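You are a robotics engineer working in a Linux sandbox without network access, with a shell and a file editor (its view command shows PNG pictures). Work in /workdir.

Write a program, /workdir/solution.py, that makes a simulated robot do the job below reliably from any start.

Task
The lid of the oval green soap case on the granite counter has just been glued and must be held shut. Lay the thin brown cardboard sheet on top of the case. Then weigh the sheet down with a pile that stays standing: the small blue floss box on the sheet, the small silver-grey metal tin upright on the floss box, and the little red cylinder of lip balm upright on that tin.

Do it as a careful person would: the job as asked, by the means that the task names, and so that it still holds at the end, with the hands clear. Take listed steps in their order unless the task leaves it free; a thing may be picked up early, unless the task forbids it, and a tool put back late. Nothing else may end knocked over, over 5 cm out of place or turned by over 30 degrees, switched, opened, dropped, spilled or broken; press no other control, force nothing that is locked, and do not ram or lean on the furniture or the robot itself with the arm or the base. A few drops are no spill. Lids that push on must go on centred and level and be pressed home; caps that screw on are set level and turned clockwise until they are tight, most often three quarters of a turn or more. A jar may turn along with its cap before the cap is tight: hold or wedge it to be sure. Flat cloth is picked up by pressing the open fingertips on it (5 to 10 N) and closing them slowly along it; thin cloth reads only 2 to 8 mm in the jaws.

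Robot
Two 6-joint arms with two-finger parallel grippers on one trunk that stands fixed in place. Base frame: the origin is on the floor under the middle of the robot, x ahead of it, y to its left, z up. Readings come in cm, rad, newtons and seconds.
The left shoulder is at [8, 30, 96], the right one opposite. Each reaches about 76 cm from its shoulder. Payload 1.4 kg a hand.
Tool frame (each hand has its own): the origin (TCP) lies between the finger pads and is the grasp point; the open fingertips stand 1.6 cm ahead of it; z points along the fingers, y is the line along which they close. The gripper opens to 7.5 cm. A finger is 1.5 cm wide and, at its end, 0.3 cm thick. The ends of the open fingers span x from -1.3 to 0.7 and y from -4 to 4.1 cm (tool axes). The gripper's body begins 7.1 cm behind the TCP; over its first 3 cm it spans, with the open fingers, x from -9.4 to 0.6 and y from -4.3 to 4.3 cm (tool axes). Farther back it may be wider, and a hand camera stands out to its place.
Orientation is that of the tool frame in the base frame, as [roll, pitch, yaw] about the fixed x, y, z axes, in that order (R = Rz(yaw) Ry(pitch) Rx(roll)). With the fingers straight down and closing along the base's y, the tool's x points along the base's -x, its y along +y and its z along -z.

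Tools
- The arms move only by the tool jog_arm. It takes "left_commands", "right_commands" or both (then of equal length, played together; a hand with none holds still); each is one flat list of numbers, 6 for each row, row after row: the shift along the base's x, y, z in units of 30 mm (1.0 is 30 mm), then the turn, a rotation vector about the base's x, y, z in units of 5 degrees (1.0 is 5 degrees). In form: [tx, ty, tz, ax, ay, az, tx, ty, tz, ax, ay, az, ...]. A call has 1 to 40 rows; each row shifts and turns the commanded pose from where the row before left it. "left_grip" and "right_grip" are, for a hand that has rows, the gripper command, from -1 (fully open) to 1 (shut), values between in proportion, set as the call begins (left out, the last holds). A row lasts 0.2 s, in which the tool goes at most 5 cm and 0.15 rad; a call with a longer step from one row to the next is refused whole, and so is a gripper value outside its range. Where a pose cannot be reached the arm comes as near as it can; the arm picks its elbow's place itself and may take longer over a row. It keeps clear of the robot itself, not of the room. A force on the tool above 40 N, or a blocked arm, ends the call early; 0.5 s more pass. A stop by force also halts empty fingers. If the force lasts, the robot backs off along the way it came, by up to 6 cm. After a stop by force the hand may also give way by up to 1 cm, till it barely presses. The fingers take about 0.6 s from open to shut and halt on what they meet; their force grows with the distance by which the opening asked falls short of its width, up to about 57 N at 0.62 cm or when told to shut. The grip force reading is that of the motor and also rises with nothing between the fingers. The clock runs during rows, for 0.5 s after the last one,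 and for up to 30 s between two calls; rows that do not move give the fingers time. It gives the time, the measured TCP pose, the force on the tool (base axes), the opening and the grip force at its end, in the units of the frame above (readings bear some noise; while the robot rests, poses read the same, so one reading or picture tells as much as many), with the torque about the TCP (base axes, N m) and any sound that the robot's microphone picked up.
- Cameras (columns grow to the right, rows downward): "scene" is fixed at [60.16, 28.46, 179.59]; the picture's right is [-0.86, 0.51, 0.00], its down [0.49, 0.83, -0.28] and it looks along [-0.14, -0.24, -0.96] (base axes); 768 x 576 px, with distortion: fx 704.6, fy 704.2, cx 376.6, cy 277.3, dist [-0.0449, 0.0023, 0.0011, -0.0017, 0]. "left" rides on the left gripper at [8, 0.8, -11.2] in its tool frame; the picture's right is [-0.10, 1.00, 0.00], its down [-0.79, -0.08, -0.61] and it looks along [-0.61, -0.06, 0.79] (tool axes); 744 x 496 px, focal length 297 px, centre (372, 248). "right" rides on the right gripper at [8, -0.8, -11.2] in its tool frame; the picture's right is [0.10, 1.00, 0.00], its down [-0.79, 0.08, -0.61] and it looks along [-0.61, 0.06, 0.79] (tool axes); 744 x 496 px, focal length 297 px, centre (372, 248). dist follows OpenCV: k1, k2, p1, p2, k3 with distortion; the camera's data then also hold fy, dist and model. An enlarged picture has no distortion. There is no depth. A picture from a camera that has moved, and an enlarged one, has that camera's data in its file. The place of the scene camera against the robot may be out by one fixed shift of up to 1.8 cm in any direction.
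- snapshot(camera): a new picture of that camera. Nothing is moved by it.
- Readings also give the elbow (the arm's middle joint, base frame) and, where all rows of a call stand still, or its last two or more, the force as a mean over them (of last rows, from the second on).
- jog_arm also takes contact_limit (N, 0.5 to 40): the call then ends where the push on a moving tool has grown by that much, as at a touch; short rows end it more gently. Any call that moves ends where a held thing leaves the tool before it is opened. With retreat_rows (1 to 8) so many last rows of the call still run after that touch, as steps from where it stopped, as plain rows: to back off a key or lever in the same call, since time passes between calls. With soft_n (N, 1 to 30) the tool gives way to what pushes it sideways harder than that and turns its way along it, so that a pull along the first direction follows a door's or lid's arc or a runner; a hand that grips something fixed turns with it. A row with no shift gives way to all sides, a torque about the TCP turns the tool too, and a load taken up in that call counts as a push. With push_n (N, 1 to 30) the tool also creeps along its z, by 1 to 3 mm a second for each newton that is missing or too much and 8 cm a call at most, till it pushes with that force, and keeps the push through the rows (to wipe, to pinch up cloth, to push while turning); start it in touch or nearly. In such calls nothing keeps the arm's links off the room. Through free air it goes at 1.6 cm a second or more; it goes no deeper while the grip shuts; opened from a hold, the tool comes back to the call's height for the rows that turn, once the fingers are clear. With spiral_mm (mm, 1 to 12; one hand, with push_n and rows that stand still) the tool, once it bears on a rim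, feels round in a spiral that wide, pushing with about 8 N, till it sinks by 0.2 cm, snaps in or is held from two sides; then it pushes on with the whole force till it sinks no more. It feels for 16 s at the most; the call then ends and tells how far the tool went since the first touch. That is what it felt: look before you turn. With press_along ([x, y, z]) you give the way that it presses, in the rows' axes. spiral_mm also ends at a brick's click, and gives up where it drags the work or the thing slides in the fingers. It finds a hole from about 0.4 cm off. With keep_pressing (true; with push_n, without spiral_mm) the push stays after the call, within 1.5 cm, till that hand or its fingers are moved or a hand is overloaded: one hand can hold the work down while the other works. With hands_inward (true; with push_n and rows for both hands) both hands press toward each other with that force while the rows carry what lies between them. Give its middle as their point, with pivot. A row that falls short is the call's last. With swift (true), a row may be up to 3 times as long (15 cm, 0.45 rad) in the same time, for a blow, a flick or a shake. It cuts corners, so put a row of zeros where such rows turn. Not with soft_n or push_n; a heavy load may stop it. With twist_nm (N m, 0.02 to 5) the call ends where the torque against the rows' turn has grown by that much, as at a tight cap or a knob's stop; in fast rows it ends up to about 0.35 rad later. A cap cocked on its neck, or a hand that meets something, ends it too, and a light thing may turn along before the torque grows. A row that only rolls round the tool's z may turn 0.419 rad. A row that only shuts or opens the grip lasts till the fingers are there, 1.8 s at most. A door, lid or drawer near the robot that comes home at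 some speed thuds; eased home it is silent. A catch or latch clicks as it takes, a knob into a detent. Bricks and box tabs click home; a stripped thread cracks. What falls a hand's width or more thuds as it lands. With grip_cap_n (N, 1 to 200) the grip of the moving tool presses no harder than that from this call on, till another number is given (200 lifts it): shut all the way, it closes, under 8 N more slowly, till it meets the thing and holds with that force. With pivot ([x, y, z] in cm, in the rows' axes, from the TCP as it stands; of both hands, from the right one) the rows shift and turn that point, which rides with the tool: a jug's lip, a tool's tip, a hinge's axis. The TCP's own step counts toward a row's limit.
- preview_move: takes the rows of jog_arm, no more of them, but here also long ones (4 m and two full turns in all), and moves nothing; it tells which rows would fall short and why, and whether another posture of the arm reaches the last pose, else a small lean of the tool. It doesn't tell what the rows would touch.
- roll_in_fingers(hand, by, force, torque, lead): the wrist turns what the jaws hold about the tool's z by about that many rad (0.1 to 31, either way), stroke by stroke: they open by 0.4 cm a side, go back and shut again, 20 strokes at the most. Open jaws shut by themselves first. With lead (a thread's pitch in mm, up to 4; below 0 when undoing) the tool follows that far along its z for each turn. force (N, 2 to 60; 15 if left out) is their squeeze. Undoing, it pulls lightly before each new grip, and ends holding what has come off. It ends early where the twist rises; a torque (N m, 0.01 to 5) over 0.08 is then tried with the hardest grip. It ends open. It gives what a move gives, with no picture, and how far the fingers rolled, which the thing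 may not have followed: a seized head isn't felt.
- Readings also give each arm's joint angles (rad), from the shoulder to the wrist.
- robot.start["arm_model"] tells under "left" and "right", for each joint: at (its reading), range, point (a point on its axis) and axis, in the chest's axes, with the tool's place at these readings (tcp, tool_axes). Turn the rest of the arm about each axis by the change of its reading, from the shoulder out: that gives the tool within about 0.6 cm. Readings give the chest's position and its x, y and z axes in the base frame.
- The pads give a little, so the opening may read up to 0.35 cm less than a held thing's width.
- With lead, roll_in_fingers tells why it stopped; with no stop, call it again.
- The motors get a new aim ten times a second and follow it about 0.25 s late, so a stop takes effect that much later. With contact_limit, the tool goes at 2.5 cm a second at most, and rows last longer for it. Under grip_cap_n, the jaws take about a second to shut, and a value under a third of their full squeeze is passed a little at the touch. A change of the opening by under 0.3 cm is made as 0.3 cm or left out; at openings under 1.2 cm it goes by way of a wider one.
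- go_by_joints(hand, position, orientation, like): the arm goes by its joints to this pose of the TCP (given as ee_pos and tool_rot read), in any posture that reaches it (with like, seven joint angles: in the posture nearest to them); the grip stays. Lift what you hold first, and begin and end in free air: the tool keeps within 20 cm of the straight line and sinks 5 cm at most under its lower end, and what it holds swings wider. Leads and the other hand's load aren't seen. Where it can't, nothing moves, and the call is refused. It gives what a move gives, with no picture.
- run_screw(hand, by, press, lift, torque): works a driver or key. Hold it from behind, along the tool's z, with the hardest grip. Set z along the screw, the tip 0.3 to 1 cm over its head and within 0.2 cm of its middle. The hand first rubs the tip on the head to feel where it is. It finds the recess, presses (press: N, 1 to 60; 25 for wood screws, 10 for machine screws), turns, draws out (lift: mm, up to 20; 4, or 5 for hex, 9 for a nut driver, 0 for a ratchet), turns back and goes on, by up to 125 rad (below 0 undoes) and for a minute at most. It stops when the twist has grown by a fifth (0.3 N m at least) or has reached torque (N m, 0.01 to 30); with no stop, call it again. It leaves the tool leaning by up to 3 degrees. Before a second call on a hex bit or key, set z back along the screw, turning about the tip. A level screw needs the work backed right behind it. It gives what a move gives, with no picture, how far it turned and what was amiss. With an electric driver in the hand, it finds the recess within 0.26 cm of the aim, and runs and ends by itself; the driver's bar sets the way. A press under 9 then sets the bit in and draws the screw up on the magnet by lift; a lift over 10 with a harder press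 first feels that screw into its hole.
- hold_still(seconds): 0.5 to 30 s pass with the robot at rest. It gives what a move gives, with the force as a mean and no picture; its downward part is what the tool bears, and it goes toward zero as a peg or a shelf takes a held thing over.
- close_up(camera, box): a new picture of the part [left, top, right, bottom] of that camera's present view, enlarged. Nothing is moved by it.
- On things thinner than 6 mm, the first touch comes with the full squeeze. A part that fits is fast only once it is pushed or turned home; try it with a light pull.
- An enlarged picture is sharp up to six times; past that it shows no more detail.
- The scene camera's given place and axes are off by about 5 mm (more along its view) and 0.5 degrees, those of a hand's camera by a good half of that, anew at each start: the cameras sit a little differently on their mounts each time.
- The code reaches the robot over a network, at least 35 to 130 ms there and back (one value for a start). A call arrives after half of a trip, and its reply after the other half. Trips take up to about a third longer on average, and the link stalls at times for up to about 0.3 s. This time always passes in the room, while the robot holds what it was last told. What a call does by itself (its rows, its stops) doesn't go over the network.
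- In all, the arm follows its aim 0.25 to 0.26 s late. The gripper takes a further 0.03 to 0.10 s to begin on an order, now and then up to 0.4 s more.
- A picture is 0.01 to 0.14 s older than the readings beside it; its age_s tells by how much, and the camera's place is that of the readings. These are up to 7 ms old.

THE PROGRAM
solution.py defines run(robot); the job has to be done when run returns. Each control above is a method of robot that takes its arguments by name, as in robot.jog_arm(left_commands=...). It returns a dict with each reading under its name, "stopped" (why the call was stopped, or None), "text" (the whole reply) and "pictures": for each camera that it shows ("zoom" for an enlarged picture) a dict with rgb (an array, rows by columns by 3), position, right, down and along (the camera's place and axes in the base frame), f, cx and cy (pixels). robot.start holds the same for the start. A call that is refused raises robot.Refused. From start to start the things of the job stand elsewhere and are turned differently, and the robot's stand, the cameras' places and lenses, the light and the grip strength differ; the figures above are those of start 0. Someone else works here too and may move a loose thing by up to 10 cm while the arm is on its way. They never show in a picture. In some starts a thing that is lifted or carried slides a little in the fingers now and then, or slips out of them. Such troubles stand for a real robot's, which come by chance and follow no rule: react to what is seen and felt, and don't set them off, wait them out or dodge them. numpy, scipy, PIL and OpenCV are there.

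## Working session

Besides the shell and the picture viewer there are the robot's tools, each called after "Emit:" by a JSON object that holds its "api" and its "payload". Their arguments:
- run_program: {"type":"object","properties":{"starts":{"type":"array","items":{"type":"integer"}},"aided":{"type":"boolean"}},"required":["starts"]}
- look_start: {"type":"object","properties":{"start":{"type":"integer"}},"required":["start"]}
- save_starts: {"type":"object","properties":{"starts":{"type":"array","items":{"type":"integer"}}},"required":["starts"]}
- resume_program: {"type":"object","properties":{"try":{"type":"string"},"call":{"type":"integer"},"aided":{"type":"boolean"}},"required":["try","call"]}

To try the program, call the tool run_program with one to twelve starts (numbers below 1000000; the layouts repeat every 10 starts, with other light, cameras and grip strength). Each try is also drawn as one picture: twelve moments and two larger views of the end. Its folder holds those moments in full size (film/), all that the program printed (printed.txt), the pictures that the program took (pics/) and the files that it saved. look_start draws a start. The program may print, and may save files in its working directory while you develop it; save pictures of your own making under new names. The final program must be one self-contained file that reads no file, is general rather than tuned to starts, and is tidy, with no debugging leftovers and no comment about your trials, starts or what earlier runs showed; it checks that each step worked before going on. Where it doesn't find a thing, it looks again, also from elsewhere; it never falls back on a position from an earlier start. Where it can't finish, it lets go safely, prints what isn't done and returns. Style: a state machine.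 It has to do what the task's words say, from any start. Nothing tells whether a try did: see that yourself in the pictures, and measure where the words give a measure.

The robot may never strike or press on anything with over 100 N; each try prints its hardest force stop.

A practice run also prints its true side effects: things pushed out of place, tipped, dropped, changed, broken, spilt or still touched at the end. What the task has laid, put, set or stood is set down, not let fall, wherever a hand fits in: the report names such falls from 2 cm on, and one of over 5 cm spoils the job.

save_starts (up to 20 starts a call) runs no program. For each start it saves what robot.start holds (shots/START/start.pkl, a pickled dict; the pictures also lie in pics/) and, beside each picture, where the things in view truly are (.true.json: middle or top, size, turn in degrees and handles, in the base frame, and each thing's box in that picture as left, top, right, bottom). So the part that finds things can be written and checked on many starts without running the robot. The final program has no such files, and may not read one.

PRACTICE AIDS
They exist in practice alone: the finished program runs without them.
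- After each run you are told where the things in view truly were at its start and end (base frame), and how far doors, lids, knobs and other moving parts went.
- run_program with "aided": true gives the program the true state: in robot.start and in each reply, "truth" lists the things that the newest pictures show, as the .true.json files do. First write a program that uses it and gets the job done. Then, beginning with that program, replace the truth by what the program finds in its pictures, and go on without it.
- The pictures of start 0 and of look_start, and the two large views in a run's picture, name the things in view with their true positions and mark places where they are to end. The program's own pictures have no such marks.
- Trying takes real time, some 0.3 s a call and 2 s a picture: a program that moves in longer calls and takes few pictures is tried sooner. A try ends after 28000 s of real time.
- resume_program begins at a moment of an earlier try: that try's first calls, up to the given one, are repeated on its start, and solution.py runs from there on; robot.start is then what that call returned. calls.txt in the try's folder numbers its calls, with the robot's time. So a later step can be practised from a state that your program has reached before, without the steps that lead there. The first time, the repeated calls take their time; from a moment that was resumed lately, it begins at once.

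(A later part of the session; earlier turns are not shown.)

View /workdir/dev/m.png

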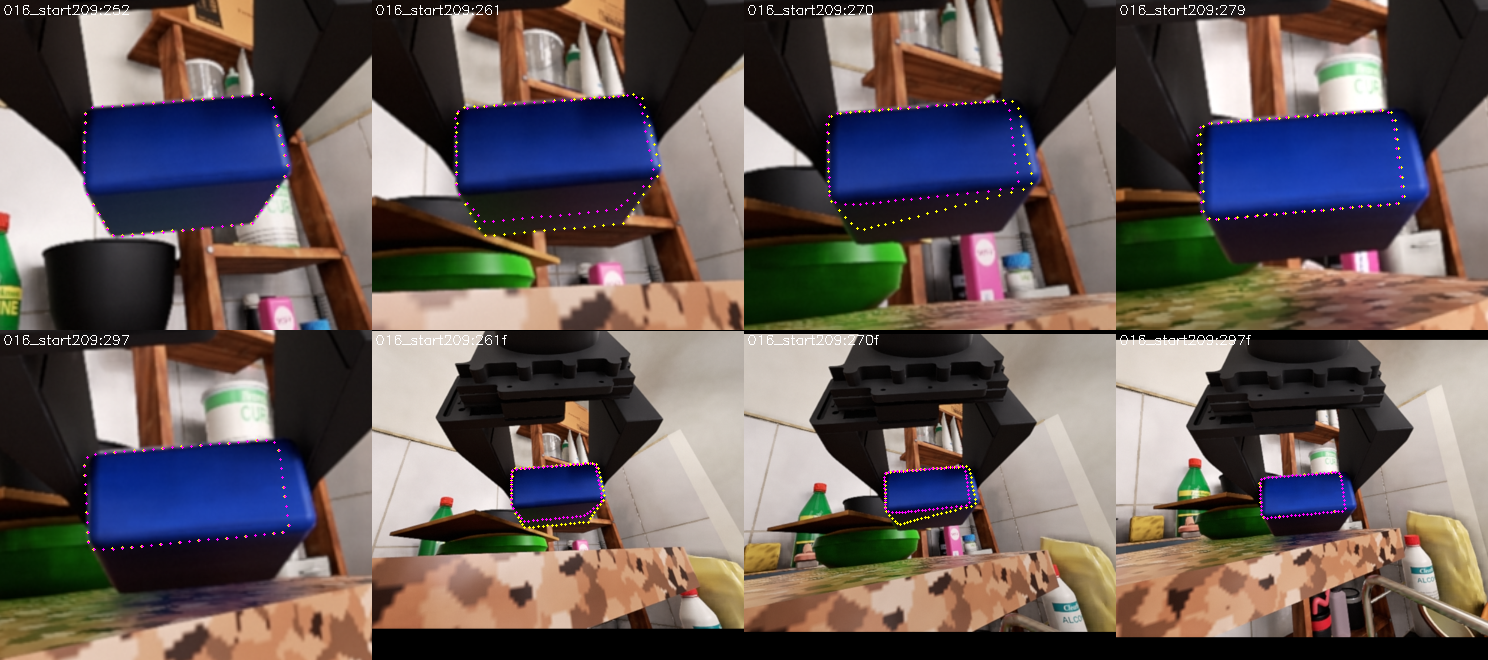

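```bash
cd /workdir && wc src/*.py && cat src/10_shapes.py
```

```text
  236  1204  9204 src/10_shapes.py
  294  1775 14166 src/20_vision.py
  162  1038  9286 src/30_counter.py
  274  1580 13920 src/40_arm.py
  359  2355 18792 src/50_planning.py
  477  2238 21233 src/60_job.py
 1802 10190 86601 total
"""Hold the soap case's lid shut: lay the cardboard sheet on it and pile floss box, tin and lip balm on top.

Lengths are in cm and angles in rad. Places are kept in the scene camera's version of the base frame. Each hand
learns where it truly is in that frame by matching its camera's pictures to the pattern of the granite.
"""
import copy
from collections import namedtuple
from contextlib import suppress
from enum import Enum, auto
from functools import cache, cached_property
from itertools import product

import cv2
import numpy as np
from scipy.optimize import least_squares
from scipy.spatial import ConvexHull
from scipy.spatial.distance import cdist
from scipy.spatial.transform import Rotation

DEG = np.pi / 180
UP = np.array([0.0, 0.0, 1.0])


class Trouble(Exception):
    """A step did not go as planned."""


# ---------------------------------------------------------------- poses and shapes

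def rotation(vector):
    return Rotation.from_rotvec(vector).as_matrix()


def turn_of(matrix):
    return Rotation.from_matrix(matrix).as_rotvec()


def heading(vector):
    return np.arctan2(vector[..., 1], vector[..., 0])


def level(yaw):
    return np.stack([np.cos(yaw), np.sin(yaw), np.zeros_like(yaw)], -1)


def combinations(*choices):
    """Every combination of the choices, as one array for each of them."""
    return [values.ravel() for values in np.meshgrid(*choices, indexing="ij")]


class Pose(namedtuple("Pose", "p R")):
    """A rigid frame, or an array of them: origin p, axes in the columns of R."""

    def __call__(self, points):
        return points @ self.R.swapaxes(-1, -2) + (self.p[..., None, :] if np.ndim(points) > 1 else self.p)

    def __matmul__(self, other):
        return Pose((self.R @ other.p[..., None])[..., 0] + self.p, self.R @ other.R)

    def inverse(self):
        back = self.R.swapaxes(-1, -2)
        return Pose(-(back @ self.p[..., None])[..., 0], back)

    def at(self, index):
        return Pose(self.p[index], self.R[index])

    def shifted(self, shift):
        return Pose(self.p + shift, self.R)

    def twisted(self, twist):
        """Shifted by the first half of the twist and turned about its own origin by the second."""
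        return Pose(self.p + twist[..., :3], rotation(twist[..., 3:]) @ self.R)

    def twist_to(self, other):
        return np.concatenate([other.p - self.p, turn_of(other.R @ self.R.swapaxes(-1, -2))], -1)

    @property
    def tilt(self):
        return np.arccos(np.clip(self.R[..., 2, 2], -1, 1))


def lever(arms):
    """Matrices that carry a twist over to a point that lies `arms` from its origin."""
    out = np.tile(np.eye(6), (*arms.shape[:-1], 1, 1))
    out[..., :3, 3:] = np.cross(arms[..., None, :], np.eye(3))
    return out


def standing(position, yaw=0.0):
    return Pose(np.array(position, float), rotation(np.multiply.outer(yaw, UP)))


def aimed(position, yaw, pitch, roll=0.0):
    """Tool pose whose fingers point `pitch` up from straight down, toward `yaw`."""
    angles = np.stack(np.broadcast_arrays(yaw, np.pi - pitch, roll), -1)
    axes = Rotation.from_euler("ZYZ", angles).as_matrix()
    return Pose(np.broadcast_to(position, angles.shape).astype(float), axes)


ORIGIN = standing((0, 0, 0))


class Solid:
    """A convex body, given by its corners."""

    def __init__(self, corners):
        self.corners = np.array(corners, float)
        self.hull = ConvexHull(self.corners)
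        self.planes = np.unique(self.hull.equations.round(4), axis=0)
        self.middle = (self.corners.min(0) + self.corners.max(0)) / 2
        self.radius = np.linalg.norm(self.corners - self.middle, axis=1).max()

    def distance(self, points):
        """Lower bound of the distance from points in the body's frame; negative inside."""
        return (points @ self.planes[:, :3].T + self.planes[:, 3]).max(-1)

    @cached_property
    def skin(self):
        """Points, about a centimetre apart, along the body's edges and across its faces."""
        starts, ends = (self.corners[np.roll(self.hull.simplices, k, 1).ravel()] for k in (0, 1))
        points = np.concatenate([np.linspace(a, b, 2 + int(np.linalg.norm(b - a))) for a, b in zip(starts, ends)])
        points = points[np.argsort(-np.linalg.norm(points - self.middle, axis=1))]
        return points[np.unique(np.floor((points - self.middle) / 1.3), axis=0, return_index=True)[1]]

    def near_side(self, eye):
        """The part of the body that is spanned by the sides which an eye, in the body's frame, looks at."""
        planes = self.hull.equations
        seen = (planes[:, :3] @ eye + planes[:, 3] > 0) & (np.abs(planes[:, 2]) < 0.9)
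        return Solid(self.corners[np.unique(self.hull.simplices[seen])])

    def hides(self, eye, points):
        """Whether the body lies between the eye and each point, all in the body's frame."""
        start = self.planes[:, :3] @ eye + self.planes[:, 3]
        rate = (points - eye) @ self.planes[:, :3].T
        crossing = -start / np.where(np.abs(rate) < 1e-9, 1e-9, rate)
        enter = np.where(rate < 0, crossing, 0).max(1)
        leave = np.where(rate >= 0, crossing, 1).min(1)
        return enter < leave


def block(xs, ys, zs):
    return Solid([(x, y, z) for x in xs for y in ys for z in zs])


def lathe(half_x, half_y, profile, sides=32):
    """Oval body from (relative radius, height) pairs."""
    angles = np.arange(sides) * 2 * np.pi / sides
    return Solid([(k * half_x * np.cos(a), k * half_y * np.sin(a), z) for k, z in profile for a in angles])


def bevelled_block(half_x, half_y, height, bevel):
    insets = ((0, bevel, bevel), (bevel, 0, bevel), (bevel, bevel, 0))
    return Solid([(sx * (half_x - a), sy * (half_y - b), z) for a, b, c in insets
                  for sx in (-1, 1) for sy in (-1, 1) for z in (c, height - c)])


def can(radius, height, bevel):
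    k = 1 - bevel / radius
    return lathe(radius, radius, [(k, 0), (1, bevel), (1, height - bevel), (k, height)])


# ---------------------------------------------------------------- the things of the job

def ramp(value, low, high):
    return np.clip((value - low) / (high - low), 0, 1)


def is_green(r, g, b):
    return ramp((g - np.maximum(r, b)) / (g + 15), 0.08, 0.25)


def is_blue(r, g, b):
    return ramp((b - np.maximum(r, g)) / (b + 15), 0.15, 0.38)


def is_blue_or_label(r, g, b):
    return np.maximum(is_blue(r, g, b), ramp((b - g) / (r + 15), -0.12, -0.05) * ramp(r, 90, 130))


def is_granite(r, g, b):
    return ramp((r - b) / (r + 15), 0.15, 0.3) * ramp(r - g, 0, 5)


def is_red(r, g, b):
    return ramp((r - np.maximum(g, b)) / (r + 15), 0.42, 0.58)


def is_cardboard(r, g, b):
    yellow, orange = (g - b) / (r + 15), (r - g) / (r + 15)
    return ramp(yellow, 0.17, 0.25) * ramp(orange, 0.05, 0.12) * ramp(orange, 0.42, 0.34) * ramp(r, 50, 80)


def is_metal(r, g, b):
    top, bottom = np.maximum(np.maximum(r, g), b), np.minimum(np.minimum(r, g), b)
    return ramp((top - bottom) / (top + 30), 0.32, 0.2) * ramp(top, 215, 180) * ramp(top, 15, 35)


def is_dark(r, g, b):
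    return ramp(np.maximum(np.maximum(r, g), b), 130, 90)


class Thing:
    """Something that is known by its shape and colour. Its origin is the middle of its foot.

    `top` lists the (solid, colour) patches that it shows from above, `topples` the axes about which it can fall
    over, and `grips` where to hold it: how high, and how far short of its middle. The top and the foot of a
    `glossy` thing only mirror their surroundings when they are seen at a grazing angle.
    """

    def __init__(self, name, solid, colour, top=None, glossy=False, round=False, topples=(), grips=()):
        self.name, self.solid, self.colour = name, solid, colour
        self.glossy, self.round, self.grips = glossy, round, grips
        self.size = np.ptp(solid.corners, axis=0)
        self.top = top or ((solid, colour),)
        self.flip = Pose(self.size[2] * UP, rotation([np.pi, 0, 0]))
        self.rests = [ORIGIN] + [self.resting(rotation(np.multiply(axis, np.pi / 2))) for axis in topples]

    def resting(self, axes):
        """The pose in which the thing, turned like that, touches the level zero with its middle over the origin."""
        return Pose(-np.r_[axes[:2] @ self.solid.middle, (self.solid.corners @ axes[2]).min()], axes)

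    def shows_yaw(self, pose):
        return not self.round or pose.tilt > 1


FLOSS_BOX = bevelled_block(2.9, 3.1, 3.0, 0.2)
CASE = Thing("soap case", lathe(6.45, 4.6, [(0.66, 0), (0.93, 1), (1, 2.35), (0.95, 3.35), (0.63, 4)]), is_green)
SHEET = Thing("cardboard sheet", block((-9.25, 9.25), (-5, 5), (0, 0.4)), is_cardboard)
FLOSS = Thing("floss box", FLOSS_BOX, is_blue, top=((FLOSS_BOX, is_blue), (FLOSS_BOX, is_blue_or_label)),
              glossy=True, topples=((1, 0, 0), (0, 1, 0)), grips=((1.9, 0), (2.3, 0), (2.3, 1.2)))
TIN = Thing("tin", can(2.4, 7.0, 0.15), is_metal, top=((lathe(2.4, 2.4, [(1, 6.85), (0.94, 7)]), is_metal),),
            glossy=True, round=True, topples=((0, 1, 0),), grips=((4.2, 0), (5.2, 0)))
BALM = Thing("lip balm", can(1.6, 6.0, 0.15), is_red,
             glossy=True, round=True, topples=((0, 1, 0),), grips=((3.6, 0), (4.5, 0)))
PILE = (CASE, SHEET, FLOSS, TIN, BALM)
```

```bash
cd /workdir && cat src/20_vision.py src/30_counter.py
```

```text
# ---------------------------------------------------------------- pictures

def white_balanced(image):
    """The image with the colour cast taken out that its pale tiles show."""
    pixels = image[::4, ::4].reshape(-1, 3)
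    top = pixels.max(1)
    pale = (top > 120) & (top < 250) & (pixels.min(1) > 0.75 * top)
    if pale.mean() < 0.08:
        return image
    cast = np.median(pixels[pale] / top[pale, None], axis=0)
    return image * (cast.mean() / cast)


class View:
    """A picture, without distortion, and the pose of the camera that took it."""

    def __init__(self, picture):
        axes = Rotation.from_matrix(np.c_[picture["right"], picture["down"], picture["along"]]).as_matrix()
        self.pose = Pose(np.array(picture["position"], float), axes)
        self.K = np.array([[picture["f"], 0, picture["cx"] - 0.5],
                           [0, picture.get("fy", picture["f"]), picture["cy"] - 0.5], [0, 0, 1]])
        self.rgb = np.ascontiguousarray(picture["rgb"])
        if np.any(picture.get("dist", 0)):
            self.rgb = cv2.undistort(self.rgb, self.K, np.array(picture["dist"], float))
        self.size = self.rgb.shape[1::-1]
        self.smooth = white_balanced(cv2.GaussianBlur(self.rgb.astype(np.float32), (0, 0), 0.7))
        self.colours = {}

    def colour(self, test):
        if test not in self.colours:
            self.colours[test] = test(*cv2.split(self.smooth)).astype(np.float32)
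        return self.colours[test]

    def project(self, points):
        seen = (points - self.pose.p) @ self.pose.R @ self.K.T
        return seen[..., :2] / np.maximum(seen[..., 2:], 1.0)

    def shows(self, pixels, border=3):
        return np.all((pixels > border) & (pixels < np.array(self.size) - 1 - border), axis=-1)

    def rays(self, pixels):
        return (pixels - self.K[:2, 2]) / np.diag(self.K)[:2] @ self.pose.R[:, :2].T + self.pose.R[:, 2]

    def on_level(self, pixels, z):
        rays = self.rays(pixels)
        return self.pose.p + rays * ((z - self.pose.p[2]) / rays[:, 2:])


def sample(image, pixels):
    """Image values at a two-dimensional array of pixels."""
    pixels = pixels.astype(np.float32)
    return cv2.remap(image, pixels[..., 0], pixels[..., 1], cv2.INTER_LINEAR, borderMode=cv2.BORDER_REPLICATE)


def hidden(view, points, blockers):
    out = ~view.shows(view.project(points))
    for solid, pose in blockers:
        local = pose.inverse()
        out |= solid.hides(local(view.pose.p), local(points))
    return out


def outline(view, solid, pose, count=140):
    """Evenly spaced points of a body's outline in a view, with their outward directions in the picture."""
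    corners = pose(solid.corners)
    pixels = view.project(corners)
    order = cv2.convexHull(pixels.astype(np.float32), returnPoints=False)[:, 0]
    corners, pixels = corners[order], pixels[order]
    edges = np.roll(pixels, -1, 0) - pixels
    lengths = np.linalg.norm(edges, axis=1) + 1e-9
    ends = np.cumsum(lengths)
    along = (np.arange(count) + 0.5) * ends[-1] / count
    k = np.searchsorted(ends, along)
    share = 1 - (ends[k] - along) / lengths[k]
    points = corners[k] + share[:, None] * (np.roll(corners, -1, 0) - corners)[k]
    return points, (edges[:, ::-1] * [1, -1] / lengths[:, None])[k]


def edge_profiles(view, colour, pixels, normals, offsets):
    """How much each place along each normal looks like the edge of something of that colour."""
    at = pixels[:, None] + offsets[:, None] * normals[:, None]
    across = normals[:, None]
    along = across[..., ::-1] * [1, -1]
    step = sum(sample(view.smooth, at + 0.7 * across + k * along) - sample(view.smooth, at - 0.7 * across + k * along)
               for k in (-1.2, 0, 1.2)) / 3
    strength = np.linalg.norm(step, axis=-1)
    inside, outside = (sample(view.colour(colour), at + k * across) for k in (-2.5, 2.5))
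    return strength, strength / (strength + 20) * (0.2 + 0.8 * inside) * (1 - 0.7 * outside)


def patches(view, thing, pose):
    """The coloured patches by which a thing is known from where the view is taken."""
    eye = pose.inverse()(view.pose.p)
    height, away = eye[2] - thing.size[2] / 2, np.hypot(*eye[:2])
    if height > 1.13 * away:
        return thing.top
    grazed = thing.glossy and away > thing.solid.radius and abs(height) < thing.size[2] / 2 + 0.25 * away
    return ((thing.solid.near_side(eye) if grazed else thing.solid, thing.colour),)


def coverage(view, solid, colour, pose, blockers):
    """The colour at the visible ones of 160 points spread over a silhouette."""
    rim, _ = outline(view, solid, pose, 40)
    middle = pose(solid.middle)
    points = np.concatenate([middle + k * (rim - middle) for k in (0.25, 0.5, 0.7, 0.85)])
    return sample(view.colour(colour), view.project(points)[None])[0][~hidden(view, points, blockers)]


class Fit(namedtuple("Fit", "pose edge colour visible")):
    """A pose, and the shares of its visible outline on edges, of its visible area in colour, and of its area in view."""

    @property
    def merit(self):
        return (self.edge + 0.5 * self.colour) * min(1, self.visible / 0.4)

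    @property
    def good(self):
        return self.edge > 0.4 and self.colour > 0.4 and self.visible > 0.25

    @property
    def gone(self):
        return self.visible > 0.5 and (self.colour < 0.35 or self.edge < 0.2)


def freedom(shift, turn=(0, 0, 0), axes=np.eye(3)):
    """Twists, as columns, by which a pose is uncertain: so much along and about each of the given axes."""
    twists = np.kron(np.eye(2), axes) * np.r_[shift, turn]
    return twists[:, np.any(twists, axis=0)]


def fit_outline(group, views, free, blockers=()):
    """Move a group of (thing, pose) as one, by up to 2.5 times `free`, till its outlines lie on edges in the views.

    `blockers` are the other (solid, pose) pairs that may hide it. The fit tells the pose of the first thing.
    """
    guess = group[0][1]
    rng = np.random.default_rng(0)
    amount, edge = np.zeros(free.shape[1]), 0.0

    def sights(anchor):
        placed = [(thing, anchor @ guess.inverse() @ pose) for thing, pose in group]
        for view in views:
            for thing, pose in placed:
                others = [(other.solid, at) for other, at in placed if other is not thing] + list(blockers)
                for solid, colour in patches(view, thing, pose):
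                    yield view, solid, colour, pose, others

    for scope in (2.5, 0.8, 0, 0, 0):
        anchor = guess.twisted(free @ amount)
        rates, lines = [], []
        for view, solid, colour, pose, others in sights(anchor):
            points, normals = outline(view, solid, pose)
            visible = ~hidden(view, points, others)
            points, normals = points[visible], normals[visible]
            if len(points):
                pixels = view.project(points)
                moved = points + 0.01 * (free[:3].T[:, None] + np.cross(free[3:].T[:, None], points - anchor.p))
                rates.append(100 * np.einsum("kni,ni->nk", view.project(moved) - pixels, normals))
                lines.append((view, colour, pixels, normals))
        if sum(map(len, rates)) < 15:
            return Fit(guess, 0.0, 0.0, 0.0)
        rates = np.concatenate(rates)
        reach = np.ceil(min(80, 2.5 + scope * np.linalg.norm(rates, axis=1).max()))
        offsets = np.arange(-reach, reach + 0.1, 0.5)
        strength, score = map(np.concatenate, zip(*(edge_profiles(*line, offsets) for line in lines)))
        if scope:
            amount = amount + coarse_step(score, rates, reach, scope, amount, rng)
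        else:
            step, edge = fine_step(strength, score, rates, offsets, amount)
            amount = amount + step
    anchor = guess.twisted(free @ amount)
    seen = [coverage(*sight) for sight in sights(anchor)]
    colours = np.concatenate(seen)
    return Fit(anchor, edge, colours.sum() / max(len(colours), 1), max(map(len, seen)) / 160)


def coarse_step(score, rates, reach, scope, amount, rng):
    """Random search, narrowing round the best trials, for the step that puts most outline points on edges."""
    rows, size = np.arange(len(rates)), rates.shape[1]
    trials = rng.uniform(-scope, scope, (3000, size))
    for blur in (0.25, 0.12, 0.05, 0.02):
        width = np.clip(blur * reach, 1.0, 8.0)
        soft = cv2.GaussianBlur(cv2.dilate(score, np.ones((1, int(width) | 1))), (0, 1), width)
        index = np.clip(np.rint(2 * (trials @ rates.T + reach)).astype(int), 0, score.shape[1] - 1)
        merit = soft[rows, index].mean(1) - 0.002 * ((trials + amount) ** 2).sum(1)
        best = trials[np.argsort(-merit)[:40]]
        trials = np.repeat(best, 40, 0) + rng.normal(0, 0.6 * blur * scope, (1600, size))
        trials[:40] = best
    return best[0]


def fine_step(strength, score, rates, offsets, amount):
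    """Robust least-squares step onto the nearest edges, and the share of the outline that then lies on one."""
    rows = np.arange(len(rates))
    peak = np.clip(score.argmax(1), 2, len(offsets) - 3)
    around = peak[:, None] + np.arange(-2, 3)
    near = strength[rows[:, None], around]
    near = near - near.min(1, keepdims=True) + 1e-6
    target = (near * offsets[around]).sum(1) / near.sum(1)
    found, step = score[rows, peak], np.zeros_like(amount)
    for _ in range(4):
        weighted = rates.T * found / (1 + (target - rates @ step) ** 2 / 0.5)
        step = np.linalg.solve(weighted @ rates + np.eye(len(amount)), weighted @ target - amount)
    return step, np.mean((found > 0.12) & (np.abs(target - rates @ step) < 1.2))


def contrast(view, thing, pose):
    """Share of the right colour within a thing's last patch, less that in a band round it; the first need only show."""
    band = max(2, int(0.8 * view.K[0, 0] / np.linalg.norm(pose.p - view.pose.p)))
    merits = []
    for solid, colour in patches(view, thing, pose):
        hull = cv2.convexHull(view.project(pose(solid.corners)).astype(np.float32))[:, 0]
        low = np.maximum(hull.min(0).astype(int) - band, 0)
        high = np.minimum(hull.max(0).astype(int) + band + 1, view.size)
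        if np.any(high - low < 3):
            return -1.0
        inside = np.zeros((high - low)[::-1], np.uint8)
        cv2.fillConvexPoly(inside, np.rint(4 * (hull - low)).astype(np.int32), 1, shift=2)
        ring = cv2.dilate(inside, np.ones((2 * band + 1,) * 2, np.uint8)) - inside
        patch = view.colour(colour)[low[1]:high[1], low[0]:high[0]]
        merits.append((patch * inside).sum() / max(cv2.contourArea(hull), inside.sum(), 1) - cv2.mean(patch, ring)[0])
    return min(2.5 * merits[0], merits[-1])


def candidates(view, thing, spots, rest, count=4):
    """The best few poses of a thing that rests as `rest` does, turned about the vertical, at one of `spots`."""
    spots = spots[view.shows(view.project(spots))]
    if not len(spots):
        return
    solid, colour = patches(view, thing, standing(np.median(spots, axis=0)) @ rest)[0]
    pixels = view.project(spots + UP * rest(solid.middle)[2])
    scale = solid.radius * view.K[0, 0] / np.median(np.linalg.norm(spots - view.pose.p, axis=1))
    inner, outer = (sample(cv2.GaussianBlur(view.colour(colour), (0, 0), k * scale), pixels[None])[0]
                    for k in (0.35, 1.0))
    promise = inner - 0.7 * outer
    yaws = np.arange(0, 180, 15) * DEG if thing.shows_yaw(rest) else [0.0]
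    for _ in range(count):
        if promise.max() < 0.1:
            return
        away = np.linalg.norm((spots - spots[promise.argmax()]) * [1, 1, 10], axis=1)
        promise[away < 4] = 0
        poses = [standing(spot, yaw) @ rest for spot in spots[away < 2.2] for yaw in yaws]
        merits = [contrast(view, thing, pose) for pose in poses]
        if max(merits) > 0.2:
            yield poses[np.argmax(merits)]


def best_fit(thing, guesses, view, free, blockers):
    return max((fit_outline([(thing, guess)], [view], free, blockers) for guess in guesses), key=lambda fit: fit.merit)


def fit_resting(view, thing, pose, blockers, rise=0.0):
    """Fit a thing that rests at about `pose`; the tilt of one that leans is not taken as known."""
    tip = 0.05 * (0.1 < pose.tilt < 1)
    free = freedom((0.5, 0.5, rise + 6 * tip), (tip, tip, 0.1 * thing.shows_yaw(pose)))
    free = lever(pose.p - pose(thing.solid.middle)) @ free
    guesses = [pose, pose @ standing((0, 0, 0), np.pi / 2)] if thing is FLOSS and pose.tilt < 1 else [pose]
    return best_fit(thing, guesses, view, free, blockers)


def fit_load(view, thing, tool, seat, blockers):
    """Fit a thing in the fingers: about where it sat, unless it has clearly slid down or tipped."""
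    pose, pinch = tool @ seat, tool.R[:, 1]
    down = tool.R[:, 2] if thing is SHEET else -UP

    def fit_from(way, turn, loose):
        guess = tool.twisted(np.r_[way * down, turn * pinch]) @ seat
        free = freedom((0.35 if loose else 0.1, 0.07, 0.35), (0.005, 0.045 * loose, 0.005),
                       np.c_[np.cross(pinch, down), pinch, down])
        return fit_outline([(thing, guess)], [view], lever(guess.p - tool.p) @ free, blockers)

    def worth(fit):
        change = pose.twist_to(fit.pose)
        return fit.merit - 0.04 * np.linalg.norm(change[:3]) - 0.3 * np.linalg.norm(change[3:])

    stayed = fit_from(0, 0, loose=thing is SHEET)
    if stayed.edge > 0.7:
        return stayed
    moved = max((fit_from(way, turn, True) for way in (0, 0.9, 1.8, 2.7) for turn in (0, -0.25, 0.25, -0.55, 0.55)),
                key=worth)
    return moved if worth(moved) - worth(stayed) > 0.05 + 0.5 * max(0, stayed.edge - 0.35) else stayed


def likeness(view, thing, fit):
    return fit.merit + contrast(view, thing, fit.pose) - 0.1 * fit.pose.tilt


def search(view, thing, spots, blockers):
    """Fits of a thing in all the ways in which it may rest on one of `spots`, the likeliest first."""
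    fits = [fit_resting(view, thing, guess, blockers)
            for rest in thing.rests for guess in candidates(view, thing, spots, rest)]
    fits = [fit for fit in fits if np.hypot(*(spots - fit.pose(thing.solid.middle))[:, :2].T).min() < 0.8]
    return sorted(fits, key=lambda fit: -likeness(view, thing, fit))

# ---------------------------------------------------------------- the counter

def best_run(values):
    """The stretch of values with the largest sum."""
    sums = np.r_[0, np.cumsum(values)]
    stop = np.argmax(sums - np.minimum.accumulate(sums))
    return slice(np.argmin(sums[:stop + 1]), stop)


class Counter:
    """The counter top: its edges, a map of its granite, and the basin and clutter on it."""

    CELL = 0.08
    THICKNESS = 3.0

    def __init__(self, views, height, low, high):
        """Map the level `height` between the corners `low` and `high`; later views are laid over earlier ones."""
        self.z, self.origin = height, np.array(low, float)
        self.cells = tuple(((np.array(high) - low) / self.CELL).astype(int))
        image = np.zeros((*self.cells[::-1], 3), np.float32)
        for view in views:
            seen = self.from_above(view, np.ones(view.rgb.shape[:2], np.float32)) > 0.999
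            image[seen] = self.from_above(view, view.rgb)[seen]
        self.grey = cv2.cvtColor(image, cv2.COLOR_RGB2GRAY)
        self.granite = self.find_granite(self.from_above(views[0], views[0].smooth))
        if self.granite.sum() * self.CELL ** 2 < 200:
            raise Trouble("the counter is not in view")
        front = best_run(self.granite.sum(0) * self.CELL - 8).start
        rows = best_run(self.granite[:, front:front + int(35 / self.CELL)].sum(1) * self.CELL - 5)
        self.front, self.right = self.origin + self.CELL * np.array([front, rows.start])
        self.left = self.origin[1] + self.CELL * rows.stop
        self.corner = standing([self.front, self.right, self.z])
        self.slab = block((0, 90), (0, 90), (-self.THICKNESS, 0))
        self.granite &= self.on_top(self.grid(), 0.0)
        self.basin = self.find_basin()
        self.identified, self.clutter = {}, np.zeros(self.granite.shape)

    def homography(self, view):
        """From cells of the map to pixels of the view."""
        corner = np.r_[self.origin, self.z] - view.pose.p
        return view.K @ view.pose.R.T @ np.c_[[self.CELL, 0, 0], [0, self.CELL, 0], corner]

    def from_above(self, view, image):
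        flags = cv2.INTER_LINEAR | cv2.WARP_INVERSE_MAP
        return cv2.warpPerspective(image, self.homography(view), self.cells, flags=flags)

    def disc(self, diameter):
        return cv2.getStructuringElement(cv2.MORPH_ELLIPSE, (int(diameter / self.CELL) | 1,) * 2)

    def find_granite(self, image):
        """Mask of the brown, speckled parts of the map that hang together."""
        def blur(values, width):
            return cv2.GaussianBlur(values, (0, 0), width / self.CELL)

        slope = np.array(np.gradient(np.log(blur(self.grey, 0.15) + 25), self.CELL))
        slope /= np.maximum(1, np.linalg.norm(slope, axis=0) / 0.5)
        xx, xy, yy = (blur(slope[i] * slope[j], 0.6) for i, j in ((0, 0), (0, 1), (1, 1)))
        weakest = np.sqrt(np.maximum((xx + yy) / 2 - np.hypot((xx - yy) / 2, xy), 0))
        brown = is_granite(*cv2.split(blur(image, 0.4))) > 0.2
        mask = cv2.morphologyEx(((weakest > 0.19) & brown).astype(np.uint8), cv2.MORPH_CLOSE, self.disc(0.8))
        mask = cv2.morphologyEx(mask, cv2.MORPH_OPEN, self.disc(2.2))
        _, labels, stats, _ = cv2.connectedComponentsWithStats(mask)
        large = np.nonzero(stats[:, cv2.CC_STAT_AREA] * self.CELL ** 2 > 25)[0][1:]
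        return np.isin(labels, large).astype(np.uint8)

    def fit_edges(self, view, known):
        """Sharpen the front and right edges, where none of the `known` (thing, pose) pairs hides them."""
        far = [block((x, 200), (y, 200), (-5, 1)) for x, y in ((25, -20), (-20, self.left - self.right - 5))]
        blockers = [(part, self.corner) for part in far] + [(thing.solid, pose) for thing, pose in known]
        slab = Thing("counter", block((0, 40), (0, 60), (-self.THICKNESS, 0)), is_granite)
        self.corner = fit_outline([(slab, self.corner)], [view], freedom((0.6, 0.6, 0), (0, 0, 0.006)), blockers).pose
        self.front, self.right = self.corner.p[:2]

    def find_basin(self):
        """Middle and radius of the wide round gap in the granite that has the longest rim."""
        rim = self.grid()[self.granite > cv2.erode(self.granite, None)][::8]
        middles = self.grid(6)[self.granite[::6, ::6] == 0]
        middles = middles[self.on_top(middles, 10.0)]
        distances = cdist(middles, rim)
        radii = distances.min(1)
        best = np.argmax((distances < radii[:, None] + 0.8).sum(1) * (radii > 10))
        return middles[best, :2], radii[best]

    def grid(self, step=1):
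        columns, rows = np.meshgrid(*(np.arange(0, n, step) for n in self.cells))
        return np.dstack([self.origin + self.CELL * np.dstack([columns, rows]), np.full(rows.shape, self.z)])

    def on_top(self, points, margin):
        x, y = points[..., 0], points[..., 1]
        return (x > self.front + margin) & (y > self.right + margin) & (y < self.left - margin)

    def from_basin(self, points):
        middle, radius = self.basin
        return np.linalg.norm(points[..., :2] - middle, axis=-1) - radius

    def spots(self):
        """Places on the counter, close together, at which something may stand."""
        points = self.grid(8).reshape(-1, 3)
        return points[self.on_top(points, -1.0) & (self.from_basin(points) > 0)]

    def identify(self, view, thing, pose):
        """Whatever stands on the counter is clutter to keep clear of, till it is identified as a thing of the job."""
        self.identified.setdefault(thing, pose(thing.solid.corners))
        cover = np.zeros(view.rgb.shape[:2], np.uint8)
        for corners in self.identified.values():
            cv2.fillConvexPoly(cover, cv2.convexHull(view.project(corners).astype(np.int32)), 1)
        free = cv2.dilate(self.from_above(view, cover), self.disc(3.0)) | self.granite
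        grid = self.grid()
        clutter = ((free == 0) & self.on_top(grid, 0.5) & (self.from_basin(grid) > 1.0)).astype(np.uint8)
        clutter = cv2.morphologyEx(clutter, cv2.MORPH_OPEN, self.disc(3.0))
        self.clutter = cv2.distanceTransform(1 - clutter, cv2.DIST_L2, 5) * self.CELL

    def from_clutter(self, points):
        cell = np.clip(np.rint((points[..., :2] - self.origin) / self.CELL).astype(int), 0, np.array(self.cells) - 1)
        return self.clutter[cell[..., 1], cell[..., 0]]

    def place_camera(self, view, blockers, searches):
        """The true pose of a camera that sees the granite and its covariance, or None."""
        view = copy.copy(view)
        grey = cv2.cvtColor(view.rgb, cv2.COLOR_RGB2GRAY).astype(np.float32)
        for search in searches:
            expected, found = self.match_granite(view, grey, blockers, search)
            if len(found) < 20:
                return None
            _, agree = cv2.findHomography(expected, found, cv2.RANSAC, 2.5 if search > 20 else 1.5, maxIters=5000)
            if agree is None or agree.sum() < 20:
                return None
            agree = agree.ravel() > 0
            points, found, guess = view.on_level(expected[agree], self.z), found[agree], view.pose

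            def misses(twist):
                view.pose = guess.twisted(twist)
                return np.r_[(view.project(points) - found).ravel(), twist[:3] / 3, twist[3:] / 0.1]

            solved = least_squares(misses, np.zeros(6), loss="soft_l1")
            view.pose = guess.twisted(solved.x)
        return view.pose, 2.0 * np.linalg.inv(solved.jac.T @ solved.jac)

    def match_granite(self, view, grey, blockers, search):
        """Pixels at which patches of the map are expected in a view, and those at which they are found."""
        (width, height), half_x, half_y = view.size, 12, 8
        homography = self.homography(view)
        fine = cv2.warpPerspective(self.grey, [[3, 0, 1], [0, 3, 1], [0, 0, 1]] @ homography, (3 * width, 3 * height))
        drawn = cv2.resize(fine, view.size, interpolation=cv2.INTER_AREA)
        usable = cv2.warpPerspective(self.granite, homography, view.size, flags=cv2.INTER_NEAREST)
        usable = cv2.erode(usable, np.ones((2 * half_y - 3, 2 * half_x - 3), np.uint8), borderValue=0)
        pixels = np.mgrid[half_x:width - half_x:12, half_y:height - half_y:8].reshape(2, -1).T
        pixels = pixels[(usable[pixels[:, 1], pixels[:, 0]] > 0) & (view.rays(pixels)[:, 2] < -0.1)]
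        expected, found = [], []
        for x, y in pixels[~hidden(view, view.on_level(pixels, self.z), blockers)]:
            left, top = max(0, x - half_x - search), max(0, y - half_y - search)
            match = cv2.matchTemplate(grey[top:y + half_y + search + 1, left:x + half_x + search + 1],
                                      drawn[y - half_y:y + half_y + 1, x - half_x:x + half_x + 1], cv2.TM_CCOEFF_NORMED)
            _, best, _, (i, j) = cv2.minMaxLoc(match)
            if best > 0.55 and 0 < i < match.shape[1] - 1 and 0 < j < match.shape[0] - 1:
                before, after = match[[j, j - 1], [i - 1, i]], match[[j, j + 1], [i + 1, i]]
                between = 0.5 * (before - after) / np.minimum(before + after - 2 * best, -1e-6)
                expected.append((x, y))
                found.append(between + (left + half_x + i, top + half_y + j))
        return np.array(expected, float), np.array(found)
```

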